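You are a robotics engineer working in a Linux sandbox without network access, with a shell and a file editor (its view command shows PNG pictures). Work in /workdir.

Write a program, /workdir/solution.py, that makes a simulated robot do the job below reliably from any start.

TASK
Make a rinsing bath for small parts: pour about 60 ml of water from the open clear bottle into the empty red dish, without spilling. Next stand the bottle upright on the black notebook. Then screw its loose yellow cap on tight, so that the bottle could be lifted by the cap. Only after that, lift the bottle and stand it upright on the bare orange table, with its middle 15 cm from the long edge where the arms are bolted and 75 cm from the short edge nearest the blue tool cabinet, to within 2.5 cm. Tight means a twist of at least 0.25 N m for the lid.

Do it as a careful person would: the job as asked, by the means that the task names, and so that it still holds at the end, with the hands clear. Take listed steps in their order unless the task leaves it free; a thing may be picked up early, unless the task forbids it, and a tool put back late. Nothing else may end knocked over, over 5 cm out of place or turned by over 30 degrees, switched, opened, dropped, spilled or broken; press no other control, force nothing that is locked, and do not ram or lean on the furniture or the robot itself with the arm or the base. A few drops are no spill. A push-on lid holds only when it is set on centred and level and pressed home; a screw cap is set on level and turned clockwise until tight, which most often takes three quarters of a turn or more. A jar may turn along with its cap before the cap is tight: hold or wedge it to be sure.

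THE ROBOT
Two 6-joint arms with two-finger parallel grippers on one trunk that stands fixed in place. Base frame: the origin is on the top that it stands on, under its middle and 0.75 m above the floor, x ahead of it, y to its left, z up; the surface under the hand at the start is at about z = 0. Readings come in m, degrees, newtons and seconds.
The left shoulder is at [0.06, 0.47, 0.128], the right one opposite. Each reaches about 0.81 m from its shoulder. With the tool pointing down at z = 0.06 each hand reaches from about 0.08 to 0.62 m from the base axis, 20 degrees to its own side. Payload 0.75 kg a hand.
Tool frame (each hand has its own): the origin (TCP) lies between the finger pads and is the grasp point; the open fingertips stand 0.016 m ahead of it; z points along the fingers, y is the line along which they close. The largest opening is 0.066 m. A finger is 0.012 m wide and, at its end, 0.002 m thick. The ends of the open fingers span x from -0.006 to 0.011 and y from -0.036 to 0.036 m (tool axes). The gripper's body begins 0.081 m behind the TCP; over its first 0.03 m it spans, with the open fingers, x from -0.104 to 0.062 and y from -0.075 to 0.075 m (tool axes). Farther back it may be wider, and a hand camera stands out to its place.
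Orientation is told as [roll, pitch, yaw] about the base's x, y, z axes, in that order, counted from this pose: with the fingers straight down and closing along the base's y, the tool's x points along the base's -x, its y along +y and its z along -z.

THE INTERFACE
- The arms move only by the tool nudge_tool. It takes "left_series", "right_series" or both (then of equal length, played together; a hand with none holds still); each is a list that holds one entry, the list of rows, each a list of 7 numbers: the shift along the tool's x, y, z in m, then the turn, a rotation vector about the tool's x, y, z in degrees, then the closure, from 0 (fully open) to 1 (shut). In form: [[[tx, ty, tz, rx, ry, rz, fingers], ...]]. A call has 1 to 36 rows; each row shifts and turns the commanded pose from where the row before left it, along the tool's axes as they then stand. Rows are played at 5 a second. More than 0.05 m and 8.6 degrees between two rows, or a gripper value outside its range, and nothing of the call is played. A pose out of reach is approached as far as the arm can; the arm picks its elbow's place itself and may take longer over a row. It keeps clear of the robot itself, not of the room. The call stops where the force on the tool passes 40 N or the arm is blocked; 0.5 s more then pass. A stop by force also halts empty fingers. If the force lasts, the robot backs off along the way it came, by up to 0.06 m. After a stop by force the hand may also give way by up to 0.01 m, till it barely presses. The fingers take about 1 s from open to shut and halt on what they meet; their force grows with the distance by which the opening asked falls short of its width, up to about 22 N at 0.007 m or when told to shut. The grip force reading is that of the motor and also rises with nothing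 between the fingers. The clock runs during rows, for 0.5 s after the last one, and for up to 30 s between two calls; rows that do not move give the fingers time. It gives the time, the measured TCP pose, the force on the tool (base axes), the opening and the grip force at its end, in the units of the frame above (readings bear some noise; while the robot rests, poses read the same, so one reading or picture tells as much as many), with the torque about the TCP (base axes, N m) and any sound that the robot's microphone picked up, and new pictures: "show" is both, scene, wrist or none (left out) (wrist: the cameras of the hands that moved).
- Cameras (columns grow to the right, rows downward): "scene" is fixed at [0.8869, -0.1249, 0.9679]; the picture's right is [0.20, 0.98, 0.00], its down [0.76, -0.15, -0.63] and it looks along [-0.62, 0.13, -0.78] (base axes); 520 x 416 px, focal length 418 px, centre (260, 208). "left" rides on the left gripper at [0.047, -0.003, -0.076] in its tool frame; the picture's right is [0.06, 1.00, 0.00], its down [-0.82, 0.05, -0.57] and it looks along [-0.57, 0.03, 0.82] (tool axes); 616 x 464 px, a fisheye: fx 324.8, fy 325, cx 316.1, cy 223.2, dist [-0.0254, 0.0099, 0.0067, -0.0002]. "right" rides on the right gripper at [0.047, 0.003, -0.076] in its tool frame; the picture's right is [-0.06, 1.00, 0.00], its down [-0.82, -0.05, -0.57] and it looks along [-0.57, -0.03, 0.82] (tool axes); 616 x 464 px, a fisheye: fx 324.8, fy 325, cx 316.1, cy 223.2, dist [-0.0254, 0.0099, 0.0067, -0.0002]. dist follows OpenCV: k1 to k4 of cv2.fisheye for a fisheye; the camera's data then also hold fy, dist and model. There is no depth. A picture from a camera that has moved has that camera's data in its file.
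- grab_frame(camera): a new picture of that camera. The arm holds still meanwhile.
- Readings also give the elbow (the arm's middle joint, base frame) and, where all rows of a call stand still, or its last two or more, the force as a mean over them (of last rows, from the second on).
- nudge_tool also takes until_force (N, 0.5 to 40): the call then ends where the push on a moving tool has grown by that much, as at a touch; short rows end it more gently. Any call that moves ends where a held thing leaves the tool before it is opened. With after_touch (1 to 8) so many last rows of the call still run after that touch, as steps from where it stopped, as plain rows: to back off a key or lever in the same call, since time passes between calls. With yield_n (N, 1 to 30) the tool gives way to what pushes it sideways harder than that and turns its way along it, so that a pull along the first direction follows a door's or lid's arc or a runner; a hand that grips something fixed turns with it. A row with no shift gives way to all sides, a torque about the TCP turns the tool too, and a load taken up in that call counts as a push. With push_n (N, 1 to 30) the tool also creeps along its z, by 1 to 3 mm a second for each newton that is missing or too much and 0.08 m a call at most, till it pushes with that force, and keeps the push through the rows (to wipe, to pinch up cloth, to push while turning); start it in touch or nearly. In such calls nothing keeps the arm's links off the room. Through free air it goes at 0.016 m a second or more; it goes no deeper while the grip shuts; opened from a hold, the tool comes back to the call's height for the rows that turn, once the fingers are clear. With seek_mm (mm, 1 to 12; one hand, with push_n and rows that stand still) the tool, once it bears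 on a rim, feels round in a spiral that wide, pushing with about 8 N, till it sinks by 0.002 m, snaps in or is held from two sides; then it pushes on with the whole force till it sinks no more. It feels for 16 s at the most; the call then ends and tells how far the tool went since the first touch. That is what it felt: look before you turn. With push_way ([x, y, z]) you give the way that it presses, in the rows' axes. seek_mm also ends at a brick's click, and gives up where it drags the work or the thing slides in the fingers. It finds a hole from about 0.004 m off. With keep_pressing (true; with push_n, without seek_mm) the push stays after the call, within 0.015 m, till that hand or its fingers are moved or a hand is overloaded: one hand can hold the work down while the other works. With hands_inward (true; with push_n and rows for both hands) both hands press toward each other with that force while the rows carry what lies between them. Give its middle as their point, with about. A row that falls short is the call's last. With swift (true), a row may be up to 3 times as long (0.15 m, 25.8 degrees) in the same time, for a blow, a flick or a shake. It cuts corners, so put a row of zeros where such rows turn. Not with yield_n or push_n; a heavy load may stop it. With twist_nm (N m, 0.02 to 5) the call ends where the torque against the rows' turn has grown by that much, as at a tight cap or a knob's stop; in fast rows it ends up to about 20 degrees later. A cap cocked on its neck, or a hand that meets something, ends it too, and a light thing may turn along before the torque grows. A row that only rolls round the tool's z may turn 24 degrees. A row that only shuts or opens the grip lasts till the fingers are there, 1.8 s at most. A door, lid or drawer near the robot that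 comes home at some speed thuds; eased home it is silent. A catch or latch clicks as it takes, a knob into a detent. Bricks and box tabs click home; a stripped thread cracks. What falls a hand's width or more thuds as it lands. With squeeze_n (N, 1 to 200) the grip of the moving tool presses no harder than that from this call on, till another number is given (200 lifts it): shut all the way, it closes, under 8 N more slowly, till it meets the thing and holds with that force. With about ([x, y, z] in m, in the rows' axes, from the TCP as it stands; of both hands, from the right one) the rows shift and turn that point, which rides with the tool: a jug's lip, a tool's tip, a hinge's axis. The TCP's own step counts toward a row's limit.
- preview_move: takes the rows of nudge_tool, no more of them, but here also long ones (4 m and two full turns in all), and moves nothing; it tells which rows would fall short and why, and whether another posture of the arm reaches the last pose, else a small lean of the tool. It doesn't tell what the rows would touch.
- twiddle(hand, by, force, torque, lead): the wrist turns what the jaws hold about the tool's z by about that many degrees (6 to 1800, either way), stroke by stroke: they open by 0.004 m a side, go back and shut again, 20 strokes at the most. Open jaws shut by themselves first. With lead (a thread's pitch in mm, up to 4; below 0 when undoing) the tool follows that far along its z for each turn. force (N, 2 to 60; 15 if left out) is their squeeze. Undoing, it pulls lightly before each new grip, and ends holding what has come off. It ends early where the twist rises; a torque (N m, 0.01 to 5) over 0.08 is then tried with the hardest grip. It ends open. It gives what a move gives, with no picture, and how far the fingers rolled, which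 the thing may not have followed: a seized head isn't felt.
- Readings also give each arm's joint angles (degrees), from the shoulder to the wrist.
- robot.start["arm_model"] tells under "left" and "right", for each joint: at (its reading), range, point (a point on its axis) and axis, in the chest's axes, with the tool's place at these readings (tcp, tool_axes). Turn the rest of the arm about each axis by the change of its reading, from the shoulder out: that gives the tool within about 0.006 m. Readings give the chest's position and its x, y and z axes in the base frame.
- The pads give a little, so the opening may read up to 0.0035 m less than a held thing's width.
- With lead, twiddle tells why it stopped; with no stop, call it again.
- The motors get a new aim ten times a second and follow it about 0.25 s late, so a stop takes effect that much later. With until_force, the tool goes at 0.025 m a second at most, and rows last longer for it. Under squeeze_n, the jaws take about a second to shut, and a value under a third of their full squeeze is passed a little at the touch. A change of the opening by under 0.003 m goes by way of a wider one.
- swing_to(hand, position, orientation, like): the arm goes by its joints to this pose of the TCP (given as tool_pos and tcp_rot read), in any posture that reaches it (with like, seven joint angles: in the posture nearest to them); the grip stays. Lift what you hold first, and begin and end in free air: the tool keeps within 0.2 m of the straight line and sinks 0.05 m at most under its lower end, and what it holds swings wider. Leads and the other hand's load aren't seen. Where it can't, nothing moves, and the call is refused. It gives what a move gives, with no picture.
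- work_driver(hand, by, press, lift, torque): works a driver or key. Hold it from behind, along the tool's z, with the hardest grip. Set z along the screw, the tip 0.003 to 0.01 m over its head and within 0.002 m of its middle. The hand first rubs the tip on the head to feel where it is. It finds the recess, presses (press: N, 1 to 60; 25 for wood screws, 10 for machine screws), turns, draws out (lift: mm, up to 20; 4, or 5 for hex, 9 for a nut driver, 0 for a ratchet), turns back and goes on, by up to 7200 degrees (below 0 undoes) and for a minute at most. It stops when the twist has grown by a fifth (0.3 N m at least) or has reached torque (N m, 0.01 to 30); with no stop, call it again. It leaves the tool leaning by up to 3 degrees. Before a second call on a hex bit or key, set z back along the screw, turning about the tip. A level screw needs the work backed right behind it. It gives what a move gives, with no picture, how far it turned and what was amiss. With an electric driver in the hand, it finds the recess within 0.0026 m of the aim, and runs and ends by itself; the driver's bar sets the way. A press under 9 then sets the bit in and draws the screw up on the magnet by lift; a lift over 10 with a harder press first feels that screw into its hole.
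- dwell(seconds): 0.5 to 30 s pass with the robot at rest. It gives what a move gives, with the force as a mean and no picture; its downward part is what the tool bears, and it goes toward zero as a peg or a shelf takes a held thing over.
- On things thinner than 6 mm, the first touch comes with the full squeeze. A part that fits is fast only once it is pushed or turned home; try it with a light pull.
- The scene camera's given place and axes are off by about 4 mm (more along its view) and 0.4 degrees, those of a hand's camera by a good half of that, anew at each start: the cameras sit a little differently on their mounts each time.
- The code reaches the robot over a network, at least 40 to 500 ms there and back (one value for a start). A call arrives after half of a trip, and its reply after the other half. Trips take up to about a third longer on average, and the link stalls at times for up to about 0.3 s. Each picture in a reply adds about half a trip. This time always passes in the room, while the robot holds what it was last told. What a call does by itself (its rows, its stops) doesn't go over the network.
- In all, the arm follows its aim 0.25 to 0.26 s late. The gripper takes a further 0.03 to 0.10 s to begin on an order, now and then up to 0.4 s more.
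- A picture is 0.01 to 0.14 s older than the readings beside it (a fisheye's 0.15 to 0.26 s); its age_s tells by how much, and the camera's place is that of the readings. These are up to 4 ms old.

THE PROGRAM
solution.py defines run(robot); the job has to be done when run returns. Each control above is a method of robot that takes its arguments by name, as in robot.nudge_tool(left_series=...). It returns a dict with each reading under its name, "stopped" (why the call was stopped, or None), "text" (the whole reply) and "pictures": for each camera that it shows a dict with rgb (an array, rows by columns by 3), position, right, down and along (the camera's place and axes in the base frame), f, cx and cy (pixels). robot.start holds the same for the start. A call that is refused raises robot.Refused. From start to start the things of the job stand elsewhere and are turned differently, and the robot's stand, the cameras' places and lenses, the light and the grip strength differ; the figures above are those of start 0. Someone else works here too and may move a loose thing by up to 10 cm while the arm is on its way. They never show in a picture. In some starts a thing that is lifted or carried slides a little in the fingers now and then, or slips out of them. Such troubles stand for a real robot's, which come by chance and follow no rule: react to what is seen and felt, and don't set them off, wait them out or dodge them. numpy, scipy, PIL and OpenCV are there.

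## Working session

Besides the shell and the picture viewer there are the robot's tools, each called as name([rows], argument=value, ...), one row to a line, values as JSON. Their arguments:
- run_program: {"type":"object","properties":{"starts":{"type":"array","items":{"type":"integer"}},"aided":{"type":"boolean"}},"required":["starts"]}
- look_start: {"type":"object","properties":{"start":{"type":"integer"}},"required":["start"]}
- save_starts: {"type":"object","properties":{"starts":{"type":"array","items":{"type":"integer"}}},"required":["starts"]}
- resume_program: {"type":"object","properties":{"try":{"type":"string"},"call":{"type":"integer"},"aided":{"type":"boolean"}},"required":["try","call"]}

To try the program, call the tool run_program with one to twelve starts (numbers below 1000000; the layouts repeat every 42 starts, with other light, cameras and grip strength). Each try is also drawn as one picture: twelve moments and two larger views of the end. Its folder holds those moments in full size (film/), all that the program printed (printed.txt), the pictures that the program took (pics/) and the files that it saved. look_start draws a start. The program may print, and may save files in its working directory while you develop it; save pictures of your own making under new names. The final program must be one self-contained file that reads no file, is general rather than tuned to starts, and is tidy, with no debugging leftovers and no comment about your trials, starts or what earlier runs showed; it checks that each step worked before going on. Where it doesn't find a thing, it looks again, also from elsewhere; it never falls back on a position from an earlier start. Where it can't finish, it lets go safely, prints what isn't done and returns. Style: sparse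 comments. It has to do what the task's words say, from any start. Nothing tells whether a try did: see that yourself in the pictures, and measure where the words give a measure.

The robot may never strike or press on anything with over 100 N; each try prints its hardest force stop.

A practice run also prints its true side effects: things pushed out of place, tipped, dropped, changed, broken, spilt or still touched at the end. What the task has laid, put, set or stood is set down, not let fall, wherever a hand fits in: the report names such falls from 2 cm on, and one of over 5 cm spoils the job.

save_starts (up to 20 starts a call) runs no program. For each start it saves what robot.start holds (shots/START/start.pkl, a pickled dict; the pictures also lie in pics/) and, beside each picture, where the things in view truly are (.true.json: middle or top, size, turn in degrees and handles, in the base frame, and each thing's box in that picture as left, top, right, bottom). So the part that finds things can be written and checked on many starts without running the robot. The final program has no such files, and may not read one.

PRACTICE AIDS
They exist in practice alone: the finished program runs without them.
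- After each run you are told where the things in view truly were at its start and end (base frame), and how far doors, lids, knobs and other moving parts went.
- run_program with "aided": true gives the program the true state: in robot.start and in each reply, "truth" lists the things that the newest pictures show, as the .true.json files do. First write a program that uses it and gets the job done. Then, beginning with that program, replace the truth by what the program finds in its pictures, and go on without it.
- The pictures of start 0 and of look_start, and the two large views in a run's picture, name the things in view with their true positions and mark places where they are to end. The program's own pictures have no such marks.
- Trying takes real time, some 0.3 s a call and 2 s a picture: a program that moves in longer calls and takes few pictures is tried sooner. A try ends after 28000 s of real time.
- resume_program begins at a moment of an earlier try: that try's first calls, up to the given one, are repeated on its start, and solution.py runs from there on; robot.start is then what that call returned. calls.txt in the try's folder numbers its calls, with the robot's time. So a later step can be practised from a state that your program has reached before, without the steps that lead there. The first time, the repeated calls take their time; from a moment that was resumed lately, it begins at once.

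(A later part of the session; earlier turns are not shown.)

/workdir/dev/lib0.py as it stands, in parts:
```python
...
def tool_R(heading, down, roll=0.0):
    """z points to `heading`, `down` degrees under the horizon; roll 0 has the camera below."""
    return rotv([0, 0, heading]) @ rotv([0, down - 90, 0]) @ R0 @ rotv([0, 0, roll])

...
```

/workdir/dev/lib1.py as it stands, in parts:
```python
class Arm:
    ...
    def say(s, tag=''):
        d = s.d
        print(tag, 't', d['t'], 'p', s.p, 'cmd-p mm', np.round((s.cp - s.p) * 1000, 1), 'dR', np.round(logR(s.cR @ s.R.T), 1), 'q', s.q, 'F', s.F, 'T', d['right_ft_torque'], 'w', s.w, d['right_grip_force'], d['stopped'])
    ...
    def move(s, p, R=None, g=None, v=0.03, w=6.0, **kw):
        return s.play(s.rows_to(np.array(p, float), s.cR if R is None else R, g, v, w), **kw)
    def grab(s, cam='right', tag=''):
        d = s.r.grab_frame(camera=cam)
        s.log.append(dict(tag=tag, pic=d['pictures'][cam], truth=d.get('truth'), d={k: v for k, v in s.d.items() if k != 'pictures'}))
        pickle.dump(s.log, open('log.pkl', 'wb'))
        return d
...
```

run_program(starts=[0], aided=true)

```text
start 0: the program ran to its end; ended at 20 s after 16 calls; force stops 0; side effects: none; picture: runs/005_start0/film.png
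truly, at the start (base frame, m): water bottle middle [0.052, -0.217, 0.107], turned 144.0 degrees; red parts dish middle [0.252, -0.325, 0.023], turned -112.0 degrees; notebook middle [0.454, -0.299, 0.013], turned 166.0 degrees; table front strip top [0.04, 0.15, 0.0], turned -90.0 degrees; front port wheel middle [0.455, 0.376, 0.144], turned to -0.0 degrees (shut 0.0, open 360.0); mouse cord middle [0.387, 0.45, 0.006]; mouse scroll wheel middle [0.365, 0.244, 0.025], turned to 0.0 degrees (shut 0.0, open 360.0); rear port wheel middle [0.404, -0.09, 0.178], turned to -0.0 degrees (shut 0.0, open 360.0); lid middle [0.08, -0.3, 0.007], turned -90.0 degrees; pendant reverse key middle [0.306, 0.741, 0.033], slid to -0.0 (shut 0.0, open 0.002); pliers middle [0.29, -0.678, 0.008], turned -10.0 degrees; computer mouse middle [0.357, 0.213, 0.019], turned -106.0 degrees; small cutting mat middle [0.49, -0.276, 0.005], turned -89.0 degrees; pendant power knob middle [0.258, 0.764, 0.037], turned to 0.0 degrees (shut 0.0, open 90.0); pendant spin key middle [0.302, 0.77, 0.033], slid to -0.0 (shut 0.0, open 0.002); deck screw middle [0.609, 0.173, 0.347], turned -90.0 degrees
truly, at the end (base frame, m): water bottle middle [0.052, -0.217, 0.107], turned 144.0 degrees; red parts dish middle [0.252, -0.325, 0.023], turned -112.0 degrees; notebook middle [0.454, -0.299, 0.013], turned 166.0 degrees; table front strip top [0.04, 0.15, 0.0], turned -90.0 degrees; lid middle [0.08, -0.3, 0.007], turned -90.0 degrees; front port wheel middle [0.455, 0.376, 0.144], turned to -0.0 degrees (shut 0.0, open 360.0); mouse cord middle [0.387, 0.45, 0.006]; mouse scroll wheel middle [0.365, 0.244, 0.025], turned to 0.0 degrees (shut 0.0, open 360.0); green wire spool middle [0.572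, 0.375, 0.056], turned -90.0 degrees; rear port wheel middle [0.404, -0.09, 0.178], turned to -0.0 degrees (shut 0.0, open 360.0); pendant reverse key middle [0.306, 0.741, 0.033], slid to -0.0 (shut 0.0, open 0.002); computer mouse middle [0.357, 0.213, 0.019], turned -106.0 degrees; pendant power knob middle [0.258, 0.764, 0.037], turned to 0.0 degrees (shut 0.0, open 90.0); pendant spin key middle [0.302, 0.77, 0.033], slid to -0.0 (shut 0.0, open 0.002); deck screw middle [0.609, 0.173, 0.347], turned -90.0 degrees; radio pendant middle [0.327, 0.774, 0.015], turned -82.0 degrees
truly, parts that move: front port wheel turns from 0 (shut) to 360 (open) degrees: -0 at the start, -0 to -0 on the way, -0 at the end; mouse scroll wheel turns from 0 (shut) to 360 (open) degrees: 0 at the start, 0 to 0 on the way, 0 at the end; rear port wheel turns from 0 (shut) to 360 (open) degrees: -0 at the start, -0 to -0 on the way, -0 at the end; pendant reverse key slides from 0 (shut) to 2 (open) mm: -0 at the start, -0 to -0 on the way, -0 at the end; pendant power knob turns from 0 (shut) to 90 (open) degrees: 0 at the start, 0 to 0 on the way, 0 at the end; pendant spin key slides from 0 (shut) to 2 (open) mm: -0 at the start, -0 to -0 on the way, -0 at the end; pendant forward key slides from 0 (shut) to 2 (open) mm: -0 at the start, -0 to -0 on the way, -0 at the end
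 key', 'centre': [0.306, 0.741, 0.033], 'moves': 'slides', 'axis': [0.0, 0.0, -1.0], 'now': -0.0, 'shut_open': [0.0, 0.002]}, {'name': 'computer mouse', 'centre': [0.357, 0.213, 0.019], 'size': [0.112, 0.062, 0.038], 'yaw': -106.0, 'tilt': 0, 'foot_top_z': [0.0, 0.038]}, {'name': 'pendant power knob', 'centre': [0.258, 0.764, 0.037], 'handles': [[0.258, 0.764, 0.043]], 'moves': 'turns', 'axis': [0.0, 0.0, -1.0], 'pivot': [0.258, 0.764, 0.03], 'now': 0.0, 'shut_open': [0.0, 90.0]}, {'name': 'pendant spin key', 'centre': [0.302, 0.77, 0.033], 'moves': 'slides', 'axis': [0.0, 0.0, -1.0], 'now': -0.0, 'shut_open': [0.0, 0.002]}, {'name': 'small cutting mat', 'centre': [0.49, -0.276, 0.005], 'size': [0.4, 0.6, 0.003], 'yaw': -89.0, 'tilt': 0, 'foot_top_z': [0.003, 0.006]}, {'name': 'deck screw', 'centre': [0.609, 0.173, 0.347], 'size': [0.009, 0.009, 0.022], 'yaw': -90.0, 'tilt': 0, 'foot_top_z': [0.336, 0.358]}, {'name': 'radio pendant', 'centre': [0.327, 0.774, 0.015], 'size': [0.1, 0.205, 0.03], 'yaw': -82.0, 'tilt': 0, 'foot_top_z': [0.0, 0.03]}]
zero t 3.8 p [ 0.2479 -0.3514  0.3407] cmd-p mm [ 2.1  1.4 -0.7] dR [0.1 0.4 0.5] q [ 32.6 -22.   90.1  -0.3 111.7   2.8] F [-5.3 -4.9 -9.3] T [0.26, -0.27, 0.03] w 0.0659 0.1 None
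zero t 5.0 p [ 0.2478 -0.3515  0.3406] cmd-p mm [ 2.2  1.5 -0.6] dR [0.1 0.4 0.4] q [ 32.6 -22.   90.   -0.4 111.7   2.8] F [-4.5 -4.  -8.7] T [0.25, -0.22, 0.02] w 0.0659 0.0 None
m2 t 6.9 p [ 0.1497 -0.2706  0.3375] cmd-p mm [0.3 0.6 2.5] dR [0.6 0.1 0.4] q [ 66.1 -22.3  91.   -0.4 111.9   6.3] F [-1.2 -4.2 -5.9] T [-0.22, 0.18, 0.06] w 0.0659 0.0 None
m3 t 9.6 p [ 0.0526 -0.2409  0.2995] cmd-p mm [-0.6  0.9  0.5] dR [0.3 0.6 0.4] q [ 92.3 -22.7  98.9  -0.6 104.2   2.6] F [0.6 2.2 5.9] T [-0.36, 0.08, -0.02] w 0.0659 0.0 None
m4 t 11.7 p [ 0.0515 -0.2186  0.2529] cmd-p mm [ 0.5  1.6 -2.9] dR [-0.   0.6 -0.1] q [ 92.4 -20.2 105.9  -0.6  94.4   2.3] F [-0.7  0.9  7.2] T [-0.33, 0.05, -0.04] w 0.0659 0.0 None
m5 t 14.2 p [ 0.05   -0.2591  0.2964] cmd-p mm [ 2.  -0.9  3.6] dR [1.2 0.7 0.1] q [ 94.8 -38.6 111.9  -2.2  88.    4.5] F [0.4 6.8 8.5] T [-0.41, 0.11, 0.04] w 0.0659 0.0 None
m6 t 15.9 p [ 0.0518 -0.2812  0.217 ] cmd-p mm [0.2 1.2 3. ] dR [0.8 0.8 0. ] q [ 96.8 -53.5 136.4  -4.4  68.2   7.2] F [-2.6  6.2  7.3] T [-0.38, -0.1, -0.06] w 0.0659 0.0 None
m7 t 18.1 p [ 0.054  -0.2759  0.1491] cmd-p mm [-2.   0.9  0.9] dR [ 0.9  0.7 -0.2] q [ 96.2 -60.2 154.9  -5.8  46.5   8.1] F [-2.1  7.1  5.8] T [-0.27, -0.1, -0.03] w 0.0659 0.0 None
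```

```bash
cd /workdir; ls -R runs/005_start0 | head -60; cut -c1-400 runs/005_start0/printed.txt; cat runs/005_start0/calls.txt | cut -c1-200
cat > dev/sheet.py <<'E'
import sys,cv2,numpy as np,glob,os
def sheet(files,cols,out,scale=1.0):
    ims=[]
    for f in files:
        i=cv2.imread(f); 
        c=np.zeros((464,616,3),np.uint8)
        k=min(464/i.shape[0],616/i.shape[1]); i=cv2.resize(i,None,fx=k,fy=k)
        c[:i.shape[0],:i.shape[1]]=i[:464,:616]
        cv2.putText(c,'/'.join(f.split('/')[-3:]).replace('pics/','')[-28:],(3,14),0,0.5,(255,255,255),1)
        ims.append(cv2.resize(c,None,fx=scale,fy=scale,interpolation=cv2.INTER_AREA))
    while len(ims)%cols: ims.append(np.zeros_like(ims[0]))
    cv2.imwrite(out,np.vstack([np.hstack(ims[i:i+cols]) for i in range(0,len(ims),cols)]))
if __name__=='__main__':
    sheet(sys.argv[3:],int(sys.argv[1]),'/workdir/dev/v.png',float(sys.argv[2]))
E
python3 dev/sheet.py 3 1 $(ls runs/005_start0/pics/*right.png | tail -6)
```

```text
runs/005_start0:
calls.txt
film
film.png
log.pkl
pics
printed.txt
solution.py

runs/005_start0/film:
00_0s.png
01_0s.png
02_7s.png
03_7s.png
04_12s.png
05_12s.png
06_18s.png
07_18s.png
08_19s.png
09_19s.png
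10_20s.png
11_20s.png

runs/005_start0/pics:
000_left.json
000_left.png
000_right.json
000_right.png
000_scene.json
000_scene.png
002_right.json
002_right.png
007_right.json
007_right.png
009_right.json
009_right.png
011_right.json
011_right.png
015_right.json
015_right.png
018_right.json
018_right.png
019_scene.json
019_scene.png
<class 'list'>
start t 0.0 p [ 0.2731 -0.4249  0.3216] cmd-p mm [0. 0. 0.] dR [0. 0. 0.] q [ 12.1 -23.7  95.3  -0.1 108.7  12. ] F [ 0.5  0.  -0.2] T [0.01, -0.02, 0.03] w 0.0659 0.1 None
m1 t 1.9 p [ 0.248  -0.3519  0.3403] cmd-p mm [ 2.   1.9 -0.3] dR [0.1 0.4 0.6] q [ 32.4 -22.   90.2  -0.3 111.6   2.8] F [ -6.7  -4.5 -10.9] T [0.27, -0.31, 0.03] w 0.0659 0.1 None
t: 1.9
left_tool_pos: [0.3004, 0.4701, 0.3264]
left_tcp_rot: [0.1, 0.3, -0.1]
left_ft_force: [-1.0, -0.6, -2.7]
left_ft_torque: [0.09, -0.26, 0.04]
left_width: 0.0658
left_grip_force: 0.0
left_joint angles: [0.1, -19.3, 0.0, 90.8, -0.1, 108.9, -0.1]
left_elbow: [0.0163, 0.4675, 0.4297]
right_tool_pos: [0.248, -0.3519, 0.3403]
right_tcp_rot: [-0.3, -0.3, 29.4]
right_ft_force: [-6.7, -4.5, -10.9]
right_ft_torque: [0.27, -0.31, 0.03]
right_width: 0.0659
right_grip_force: 0.1
right_joint angles: [32.4, -22.0, 0.0, 90.2, -0.3, 111.6, 2.8]
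right_elbow: [0.012, -0.5011, 0.4278]
right joints allow a turn about the tool's z of: [170.0, -170.0]
chest position: [0.0, 0.0001, 0.128]
chest axes: [[1.0, 0.0, 0.0], [0.0, 1.0, 0.0], [0.0, 0.0, 1.0]]
dict_keys(['stopped', 'text', 't', 'left_tool_pos', 'left_tcp_rot', 'left_ft_force', 'left_ft_torque', 'left_width', 'left_grip_force', 'left_joint angles', 'left_elbow', 'right_tool_pos', 'right_tcp_rot', 'right_ft_force', 'right_ft_torque', 'right_width', 'right_grip_force', 'right_joint angles', 'right_elbow', "right joints allow a turn about the tool's z of", 'chest position', 'chest axes', 't
dict_keys(['stopped', 'text', 'taken', 'truth', 'pictures']) taken
[{'name': 'water bottle', 'centre': [0.052, -0.217, 0.107], 'size': [0.064, 0.064, 0.213], 'yaw': 144.0, 'tilt': 0, 'foot_top_z': [0.0, 0.213]}, {'name': 'red parts dish', 'centre': [0.252, -0.325, 0.023], 'size': [0.128, 0.125, 0.035], 'yaw': -112.0, 'tilt': 0, 'foot_top_z': [0.006, 0.041]}, {'name': 'notebook', 'centre': [0.454, -0.299, 0.013], 'size': [0.105, 0.148, 0.013], 'yaw': 166.0, 'tilt'
zero t 3.8 p [ 0.2479 -0.3514  0.3407] cmd-p mm [ 2.1  1.4 -0.7] dR [0.1 0.4 0.5] q [ 32.6 -22.   90.1  -0.3 111.7   2.8] F [-5.3 -4.9 -9.3] T [0.26, -0.27, 0.03] w 0.0659 0.1 None
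zero t 5.0 p [ 0.2478 -0.3515  0.3406] cmd-p mm [ 2.2  1.5 -0.6] dR [0.1 0.4 0.4] q [ 32.6 -22.   90.   -0.4 111.7   2.8] F [-4.5 -4.  -8.7] T [0.25, -0.22, 0.02] w 0.0659 0.0 None
m2 t 6.9 p [ 0.1497 -0.2706  0.3375] cmd-p mm [0.3 0.6 2.5] dR [0.6 0.1 0.4] q [ 66.1 -22.3  91.   -0.4 111.9   6.3] F [-1.2 -4.2 -5.9] T [-0.22, 0.18, 0.06] w 0.0659 0.0 None
m3 t 9.6 p [ 0.0526 -0.2409  0.2995] cmd-p mm [-0.6  0.9  0.5] dR [0.3 0.6 0.4] q [ 92.3 -22.7  98.9  -0.6 104.2   2.6] F [0.6 2.2 5.9] T [-0.36, 0.08, -0.02] w 0.0659 0.0 None
m4 t 11.7 p [ 0.0515 -0.2186  0.2529] cmd-p mm [ 0.5  1.6 -2.9] dR [-0.   0.6 -0.1] q [ 92.4 -20.2 105.9  -0.6  94.4   2.3] F [-0.7  0.9  7.2] T [-0.33, 0.05, -0.04] w 0.0659 0.0 None
m5 t 14.2 p [ 0.05   -0.2591  0.2964] cmd-p mm [ 2.  -0.9  3.6] dR [1.2 0.7 0.1] q [ 94.8 -38.6 111.9  -2.2  88.    4.5] F [0.4 6.8 8.5] T [-0.41, 0.11, 0.04] w 0.0659 0.0 None
m6 t 15.9 p [ 0.0518 -0.2812  0.217 ] cmd-p mm [0.2 1.2 3. ] dR [0.8 0.8 0. ] q [ 96.8 -53.5 136.4  -4.4  68.2   7.2] F [-2.6  6.2  7.3] T [-0.38, -0.1, -0.06] w 0.0659 0.0 None
m7 t 18.1 p [ 0.054  -0.2759  0.1491] cmd-p mm [-2.   0.9  0.9] dR [ 0.9  0.7 -0.2] q [ 96.2 -60.2 154.9  -5.8  46.5   8.1] F [-2.1  7.1  5.8] T [-0.27, -0.1, -0.03] w 0.0659 0.0 None
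1 1.9 s nudge_tool
2 2.4 s grab_frame
3 3.8 s nudge_tool
4 5.0 s nudge_tool
5 6.9 s nudge_tool
6 7.4 s grab_frame
7 9.6 s nudge_tool
8 10.1 s grab_frame
9 11.7 s nudge_tool
10 12.2 s grab_frame
11 14.2 s nudge_tool
12 15.9 s nudge_tool
13 16.3 s grab_frame
14 18.1 s nudge_tool
15 18.6 s grab_frame
16 19.2 s grab_frame
```

View /workdir/dev/v.png

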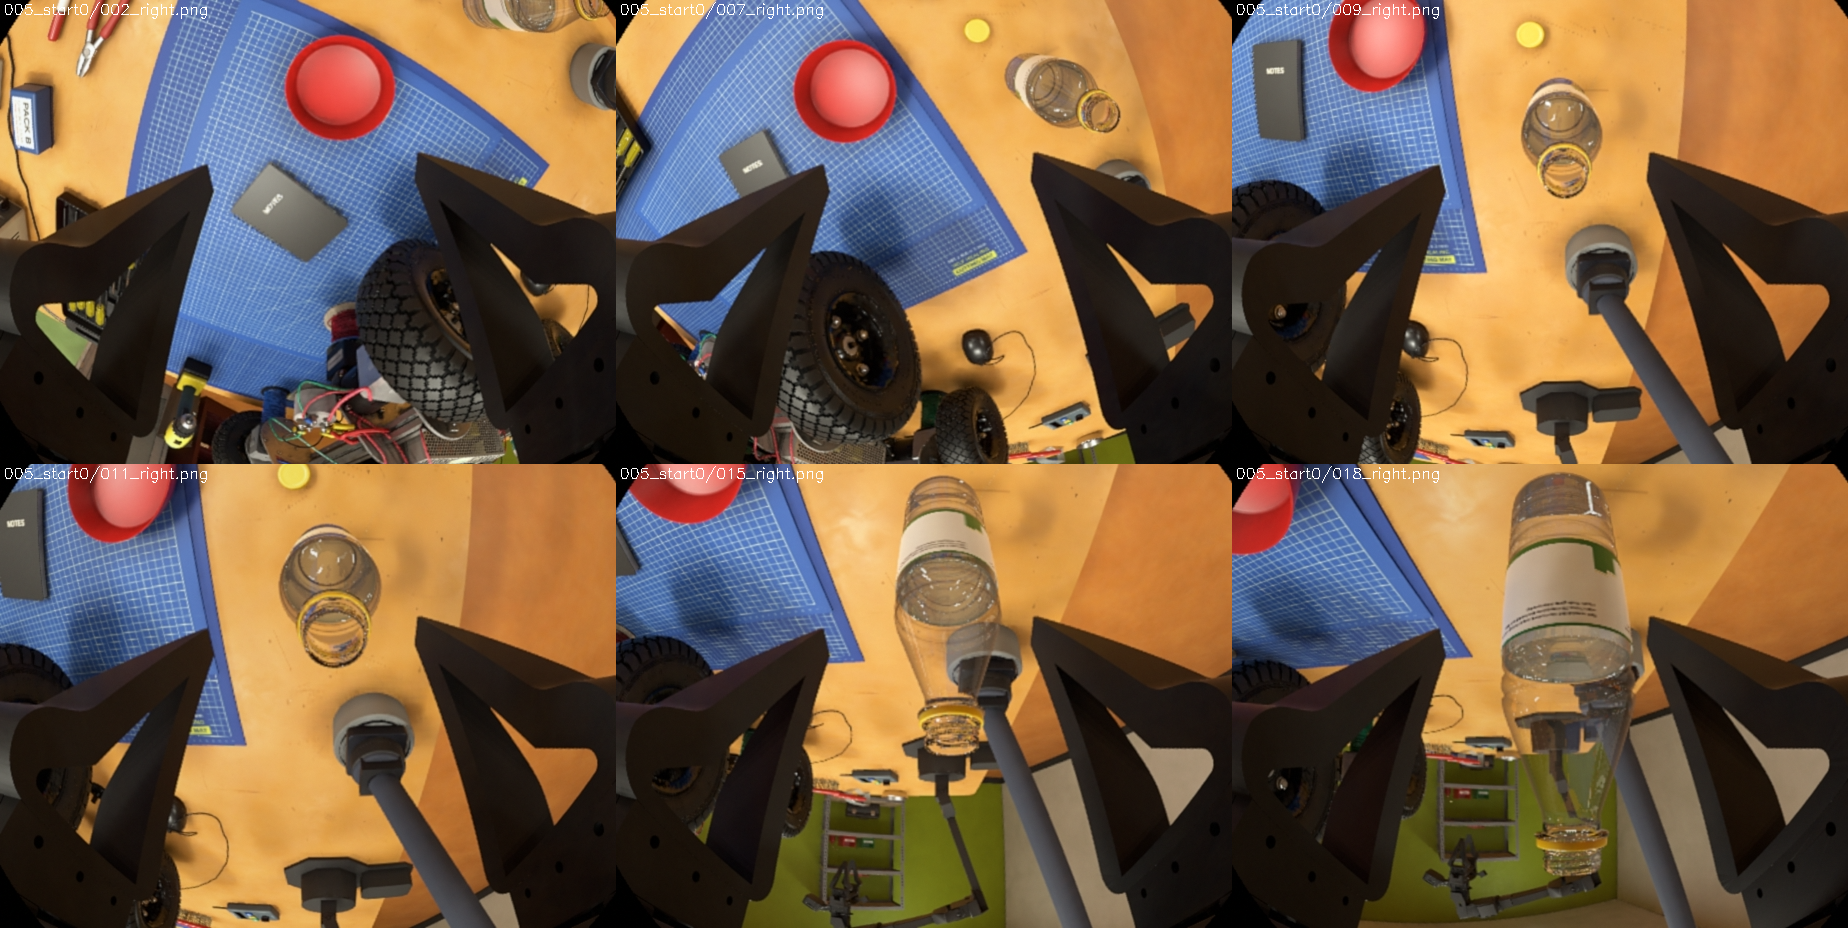

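```bash
cd /workdir; python3 - <<'E'
import pickle,cv2,numpy as np
L=pickle.load(open('runs/005_start0/log.pkl','rb'))
for l in L: 
    print({k:v for k,v in l['pic'].items() if k in('position','along','age_s')}, [ (t['name'],t.get('box')) for t in l['truth']][:4])
a=cv2.cvtColor(L[5]['pic']['rgb'],cv2.COLOR_RGB2BGR)[::-1,::-1]
b=cv2.cvtColor(L[4]['pic']['rgb'],cv2.COLOR_RGB2BGR)[::-1,::-1]
c=cv2.cvtColor(L[3]['pic']['rgb'],cv2.COLOR_RGB2BGR)[::-1,::-1]
cv2.imwrite('dev/v.png',cv2.resize(np.hstack([a[:,180:400],b[:,180:400],c[:,180:400]]),None,fx=2.8,fy=2.8,interpolation=cv2.INTER_CUBIC))
E
```

```text
{'position': array([ 0.2047, -0.3717,  0.4166]), 'along': array([ 0.5221,  0.2516, -0.8149]), 'age_s': 0.179} [('water bottle', None), ('red parts dish', None), ('notebook', None), ('table front strip', None)]
{'position': array([ 0.1226, -0.3082,  0.4142]), 'along': array([ 0.3208,  0.4702, -0.8222]), 'age_s': 0.185} [('water bottle', None), ('red parts dish', None), ('notebook', None), ('table front strip', None)]
{'position': array([ 0.0478, -0.2869,  0.3757]), 'along': array([ 0.0448,  0.5698, -0.8206]), 'age_s': 0.204} [('water bottle', None), ('red parts dish', None), ('notebook', None), ('table front strip', None)]
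{'position': array([ 0.0479, -0.2648,  0.328 ]), 'along': array([ 0.0425,  0.5743, -0.8175]), 'age_s': 0.171} [('water bottle', None), ('red parts dish', None), ('notebook', None), ('table front strip', None)]
{'position': array([ 0.0483, -0.3589,  0.2603]), 'along': array([ 0.0403,  0.9008, -0.4324]), 'age_s': 0.184} [('water bottle', None), ('red parts dish', None), ('notebook', None), ('table front strip', None)]
{'position': array([ 0.0509, -0.36  ,  0.1779]), 'along': array([ 0.0334,  0.9626, -0.2691]), 'age_s': 0.182} [('water bottle', None), ('red parts dish', None), ('notebook', None), ('table front strip', None)]
{'position': array([ 0.8869, -0.1249,  0.9679]), 'along': array([-0.6175,  0.1252, -0.7765]), 'age_s': 0.114} [('water bottle', None), ('red parts dish', None), ('notebook', None), ('table front strip', None)]
```

View /workdir/dev/v.png

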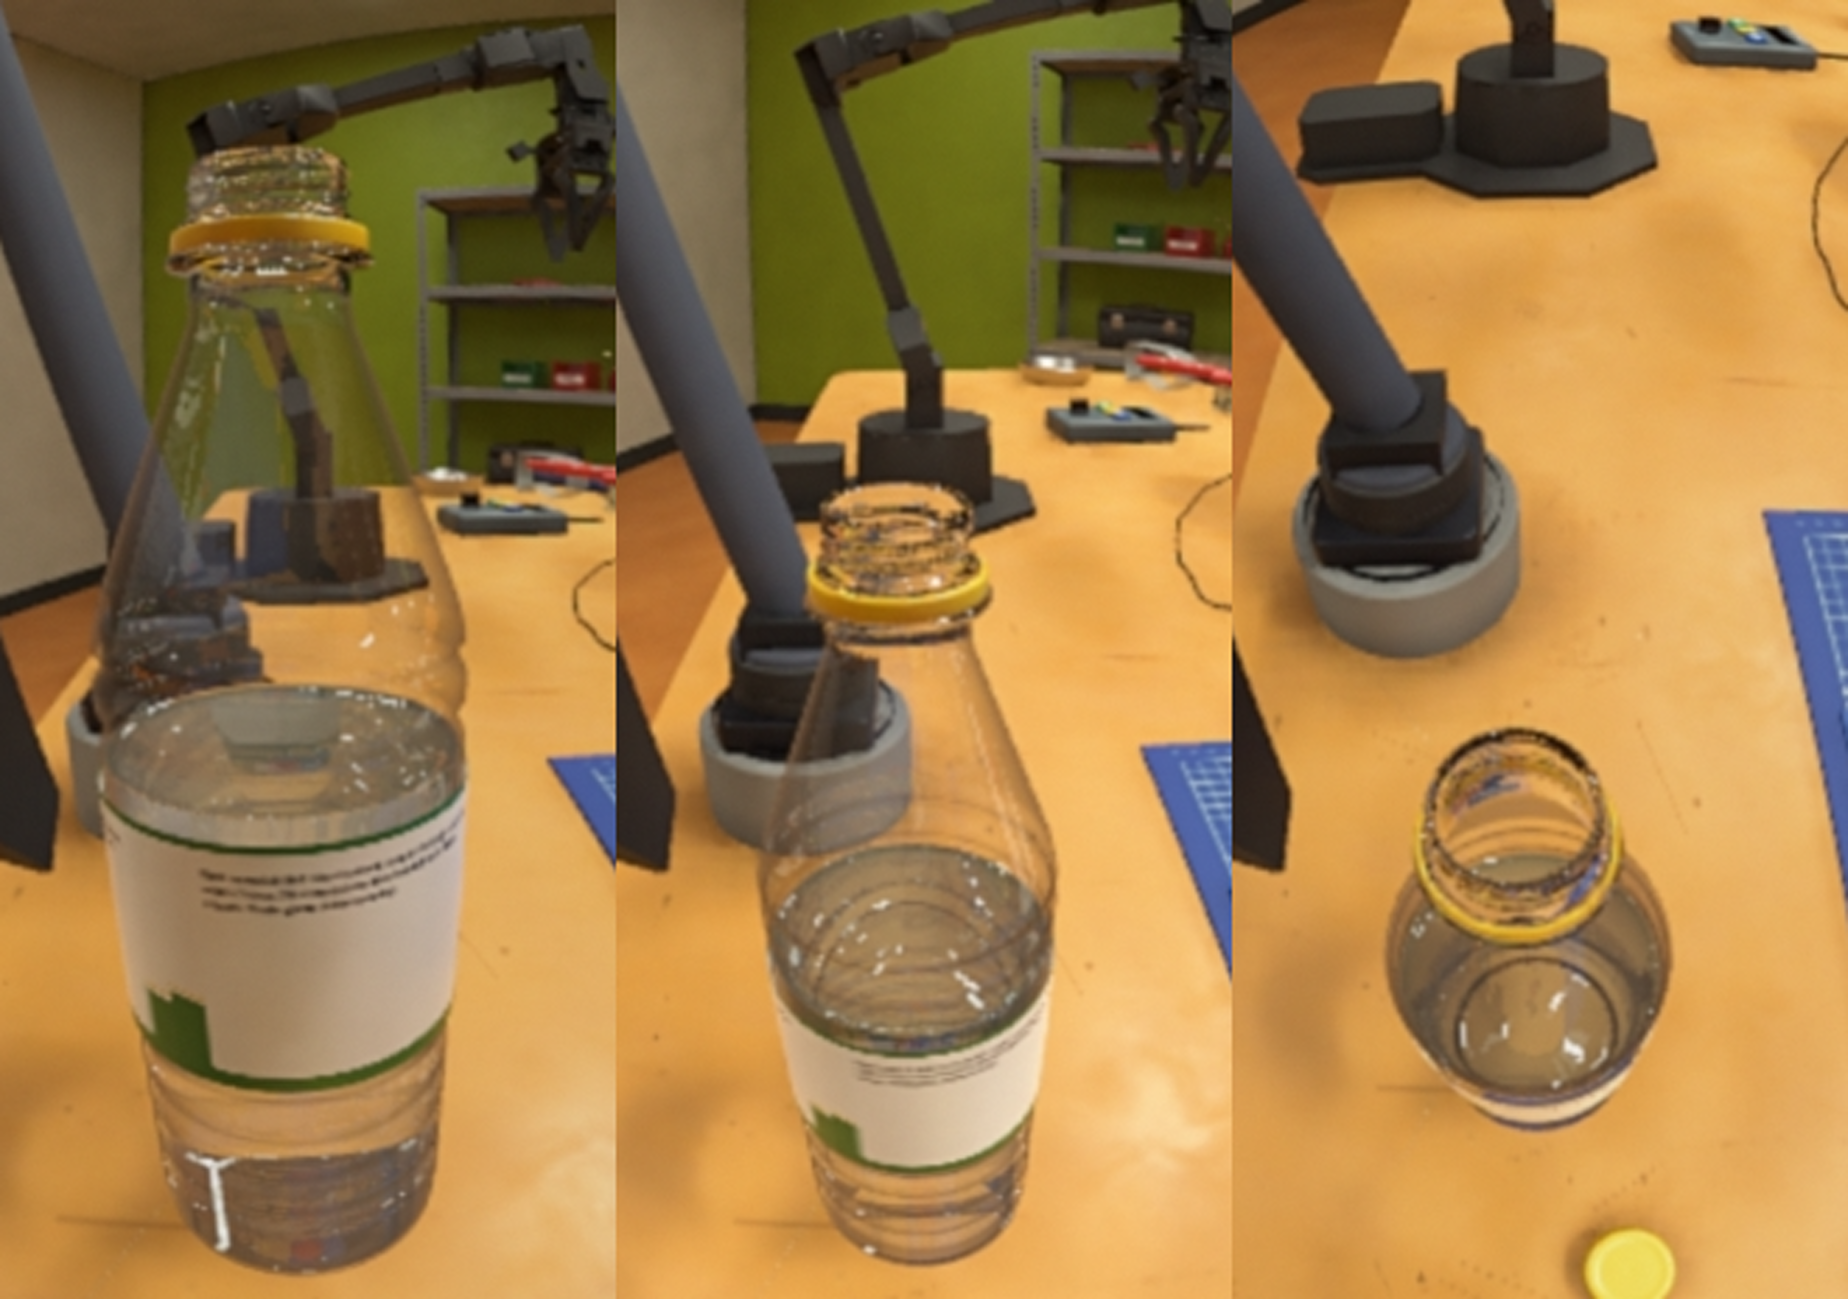

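View /workdir/runs/005_start0/film.png

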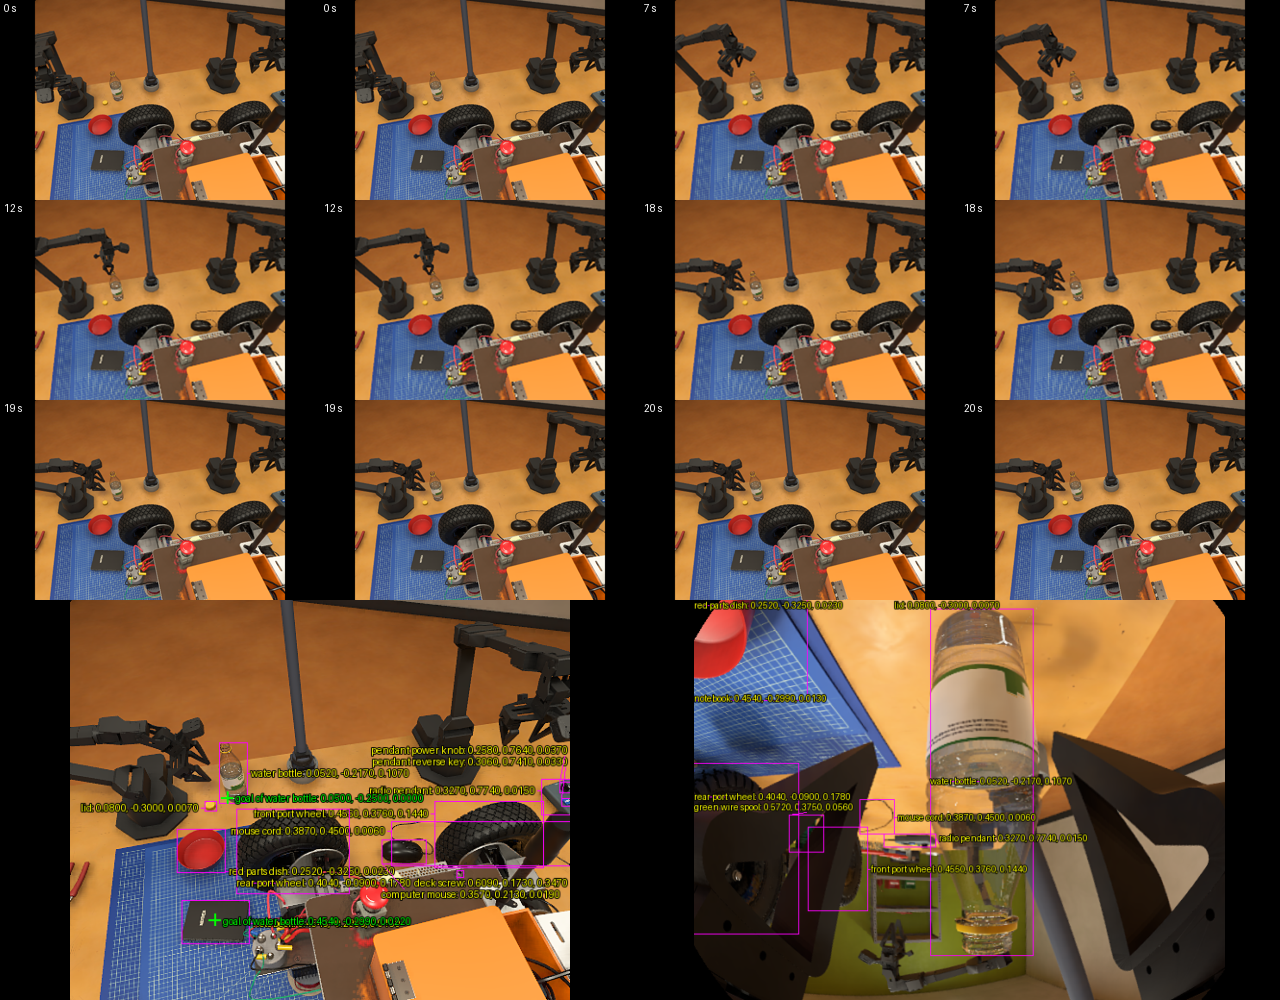

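```bash
cd /workdir; cat > dev/cam.py <<'E'
import numpy as np, cv2
from scipy.spatial.transform import Rotation as Rot
class Cam:
    def __init__(s, pic):
        s.rgb = pic['rgb']; s.c = np.array(pic['position'], float)
        s.R = Rot.from_matrix(np.array([pic['right'], pic['down'], pic['along']], float).T).as_matrix()
        s.f = np.array([pic['f'], pic.get('fy', pic['f'])], float); s.pp = np.array([pic['cx'], pic['cy']], float)
        s.k = np.array(pic['dist'], float) if pic.get('model') == 'fisheye' else None
    def pix(s, X):
        if s.k is None: return X[..., :2] / np.maximum(X[..., 2:], 1e-6) * s.f + s.pp
        r = np.hypot(X[..., 0], X[..., 1]) + 1e-12; t = np.arctan2(r, X[..., 2]); t2 = t * t; k = s.k
        return X[..., :2] * (t * (1 + t2 * (k[0] + t2 * (k[1] + t2 * (k[2] + t2 * k[3])))) / r)[..., None] * s.f + s.pp
    def proj(s, P): return s.pix((np.asarray(P, float) - s.c) @ s.R)
    def local(s, uv):
        m = (np.asarray(uv, float) - s.pp) / s.f
        if s.k is None:
            v = np.concatenate([m, np.ones_like(m[..., :1])], -1); return v / np.linalg.norm(v, axis=-1, keepdims=True)
        d = np.linalg.norm(m, axis=-1) + 1e-12; t = d.copy(); k = s.k
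        for _ in range(8):
            t2 = t * t; t = d / (1 + t2 * (k[0] + t2 * (k[1] + t2 * (k[2] + t2 * k[3]))))
        return np.concatenate([m * (np.sin(t) / d)[..., None], np.cos(t)[..., None]], -1)
    def ray(s, uv): return s.local(uv) @ s.R.T
    def hit(s, uv, z):
        r = s.ray(uv); return s.c + r * ((z - s.c[2]) / r[..., 2])[..., None]
    def ortho(s, x0, x1, y0, y1, z, res=0.001, img=None):
        X, Y = np.meshgrid(np.arange(x0, x1, res), np.arange(y0, y1, res), indexing='ij')
        uv = s.proj(np.stack([X, Y, np.full_like(X, z)], -1)).astype(np.float32)
        return cv2.remap(s.rgb if img is None else img, uv[..., 0], uv[..., 1], cv2.INTER_CUBIC)
E
python3 - <<'E'
import sys; sys.path.insert(0,'/workdir/dev')
from cam import *
import pickle
L=pickle.load(open('/workdir/runs/005_start0/log.pkl','rb'))
s0=pickle.load(open('/workdir/shots/0/start.pkl','rb'))
s4=pickle.load(open('/workdir/shots/30/start.pkl','rb'))
pics=[s0['pictures']['right'],L[0]['pic'],L[1]['pic'],L[2]['pic'],L[6]['pic'],s4['pictures']['scene']]
o=[]
for p in pics:
    c=Cam(p); im=c.ortho(-0.15,0.65,-0.6,0.05,0.006)[...,::-1].copy()
    def px(x,y): return (int((y+0.6)*1000),int((x+0.15)*1000))
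    cv2.circle(im,px(0.08,-0.3),16,(255,0,255),1); cv2.circle(im,px(0.252,-0.325),50,(0,255,0),1)
    cv2.rectangle(im,px(0.19,-0.476),px(0.79,-0.076),(0,255,0),1); cv2.line(im,px(-0.1,-1),px(-0.1,1),(0,255,0),1)
    o.append(im)
cv2.imwrite('/workdir/dev/v.png',np.vstack([np.hstack(o[:3]),np.hstack(o[3:])]))
E
```

```text
(no output)
```

View /workdir/dev/v.png

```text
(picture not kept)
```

```bash
cd /workdir; ls dev runs; python3 - <<'E'
import json,glob
names={}
for f in glob.glob('/workdir/shots/*/pics/*.true.json'):
    s=int(f.split('/')[3])
    for t in json.load(open(f))['things']:
        if s in (0,3,4,5,6,7,8,9,10,11,12,13,15,16,17,21,24,26,27,29,30,31,33,34,35,37,38,39): names.setdefault(t['name'],set()).add((tuple(t.get('centre',t.get('top'))),tuple(t.get('size',[])),t.get('yaw')))
for n,v in names.items(): print(n,len(v),list(v)[:2])
E
```

```text
dev:
cam.py
exp1.py
lib0.py
lib1.py
sheet.py
sheet0.png
sheet1.png
sheet2.png
sheet3.png
tab.py
v.png

runs:
002_start1
005_start0
water bottle 28 [((0.052, -0.217, 0.107), (0.064, 0.064, 0.213), 144.0), ((0.106, -0.176, 0.107), (0.064, 0.064, 0.213), 170.0)]
red parts dish 13 [((0.252, -0.325, 0.023), (0.128, 0.125, 0.035), -112.0), ((0.307, -0.329, 0.023), (0.128, 0.125, 0.035), -81.0)]
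notebook 28 [((0.471, -0.398, 0.013), (0.105, 0.148, 0.013), -27.0), ((0.415, -0.378, 0.013), (0.105, 0.148, 0.013), -48.0)]
table front strip 1 [((0.04, 0.15, 0.0), (1.5, 0.24), -90.0)]
front port wheel 1 [((0.455, 0.376, 0.144), (), None)]
rear port wheel 1 [((0.404, -0.09, 0.178), (), None)]
mouse cord 1 [((0.387, 0.45, 0.006), (), None)]
lid 1 [((0.08, -0.3, 0.007), (0.032, 0.032, 0.013), -90.0)]
mouse scroll wheel 1 [((0.365, 0.244, 0.025), (), None)]
small cutting mat 1 [((0.49, -0.276, 0.005), (0.4, 0.6, 0.003), -89.0)]
green wire spool 1 [((0.572, 0.375, 0.056), (0.09, 0.09, 0.113), -90.0)]
pendant reverse key 1 [((0.306, 0.741, 0.033), (), None)]
computer mouse 1 [((0.357, 0.213, 0.019), (0.112, 0.062, 0.038), -106.0)]
pendant power knob 2 [((0.259, 0.764, 0.037), (), None), ((0.258, 0.764, 0.037), (), None)]
pendant spin key 1 [((0.302, 0.77, 0.033), (), None)]
radio pendant 1 [((0.327, 0.774, 0.015), (0.1, 0.205, 0.03), -82.0)]
pendant forward key 1 [((0.298, 0.8, 0.033), (), None)]
pliers 2 [((0.29, -0.678, 0.008), (0.173, 0.04, 0.016), -10.0), ((0.289, -0.678, 0.008), (0.173, 0.04, 0.016), -10.0)]
marker pen 1 [((0.27, -0.755, 0.009), (0.135, 0.02, 0.018), -6.0)]
deck screw 2 [((0.609, 0.173, 0.347), (0.009, 0.009, 0.022), -90.0), ((0.609, -0.012, 0.347), (0.009, 0.009, 0.022), -90.0)]
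```

```bash
cd /workdir; cat > dev/exp2.py <<'E'

def pol(r, h, z): return np.array([0.06 + r * np.cos(np.radians(h)), -0.47 + r * np.sin(np.radians(h)), z])
def run(robot):
    a = Arm(robot)
    V = [(0.22, 20, 0.32, 20, 100, 0), (0.2, 35, 0.30, 35, 105, 0), (0.2, 35, 0.30, 35, 105, 50), (0.2, 35, 0.30, 35, 105, 0), (0.2, 35, 0.30, 35, 105, -50),
         (0.22, 55, 0.33, 55, 100, -30), (0.22, 75, 0.33, 75, 100, 0), (0.22, 75, 0.33, 75, 100, 60), (0.3, 50, 0.33, 50, 100, -60), (0.34, 30, 0.33, 30, 90, -120), (0.38, 20, 0.3, 20, 90, -150),
         (0.38, 15, 0.2, 15, 90, -140), (0.3, 20, 0.15, 20, 90, -90), (0.25, 20, 0.15, 20, 90, -40), (0.2, 20, 0.18, 20, 90, 0), (0.2, 10, 0.18, 10, 70, 0), (0.22, 10, 0.18, 25, 60, 0), (0.22, 10, 0.2, 0, 60, 0),
         (0.25, 10, 0.25, 10, 80, 0), (0.25, -20, 0.3, -20, 100, 0), (0.25, -60, 0.3, -60, 100, 0), (0.3, -85, 0.3, -85, 100, 0), (0.42, -90, 0.2, -90, 100, 0), (0.3, -60, 0.3, -60, 100, 0), (0.25, -20, 0.3, -20, 100, 0), (0.22, 20, 0.32, 20, 100, 0)]
    for r, h, z, hd, dn, ro in V:
        a.move(pol(r, h, z), tool_R(hd, dn, ro)); a.say(); a.grab()
E
cat dev/lib0.py dev/lib1.py dev/exp2.py > solution.py
```

```text
(no output)
```

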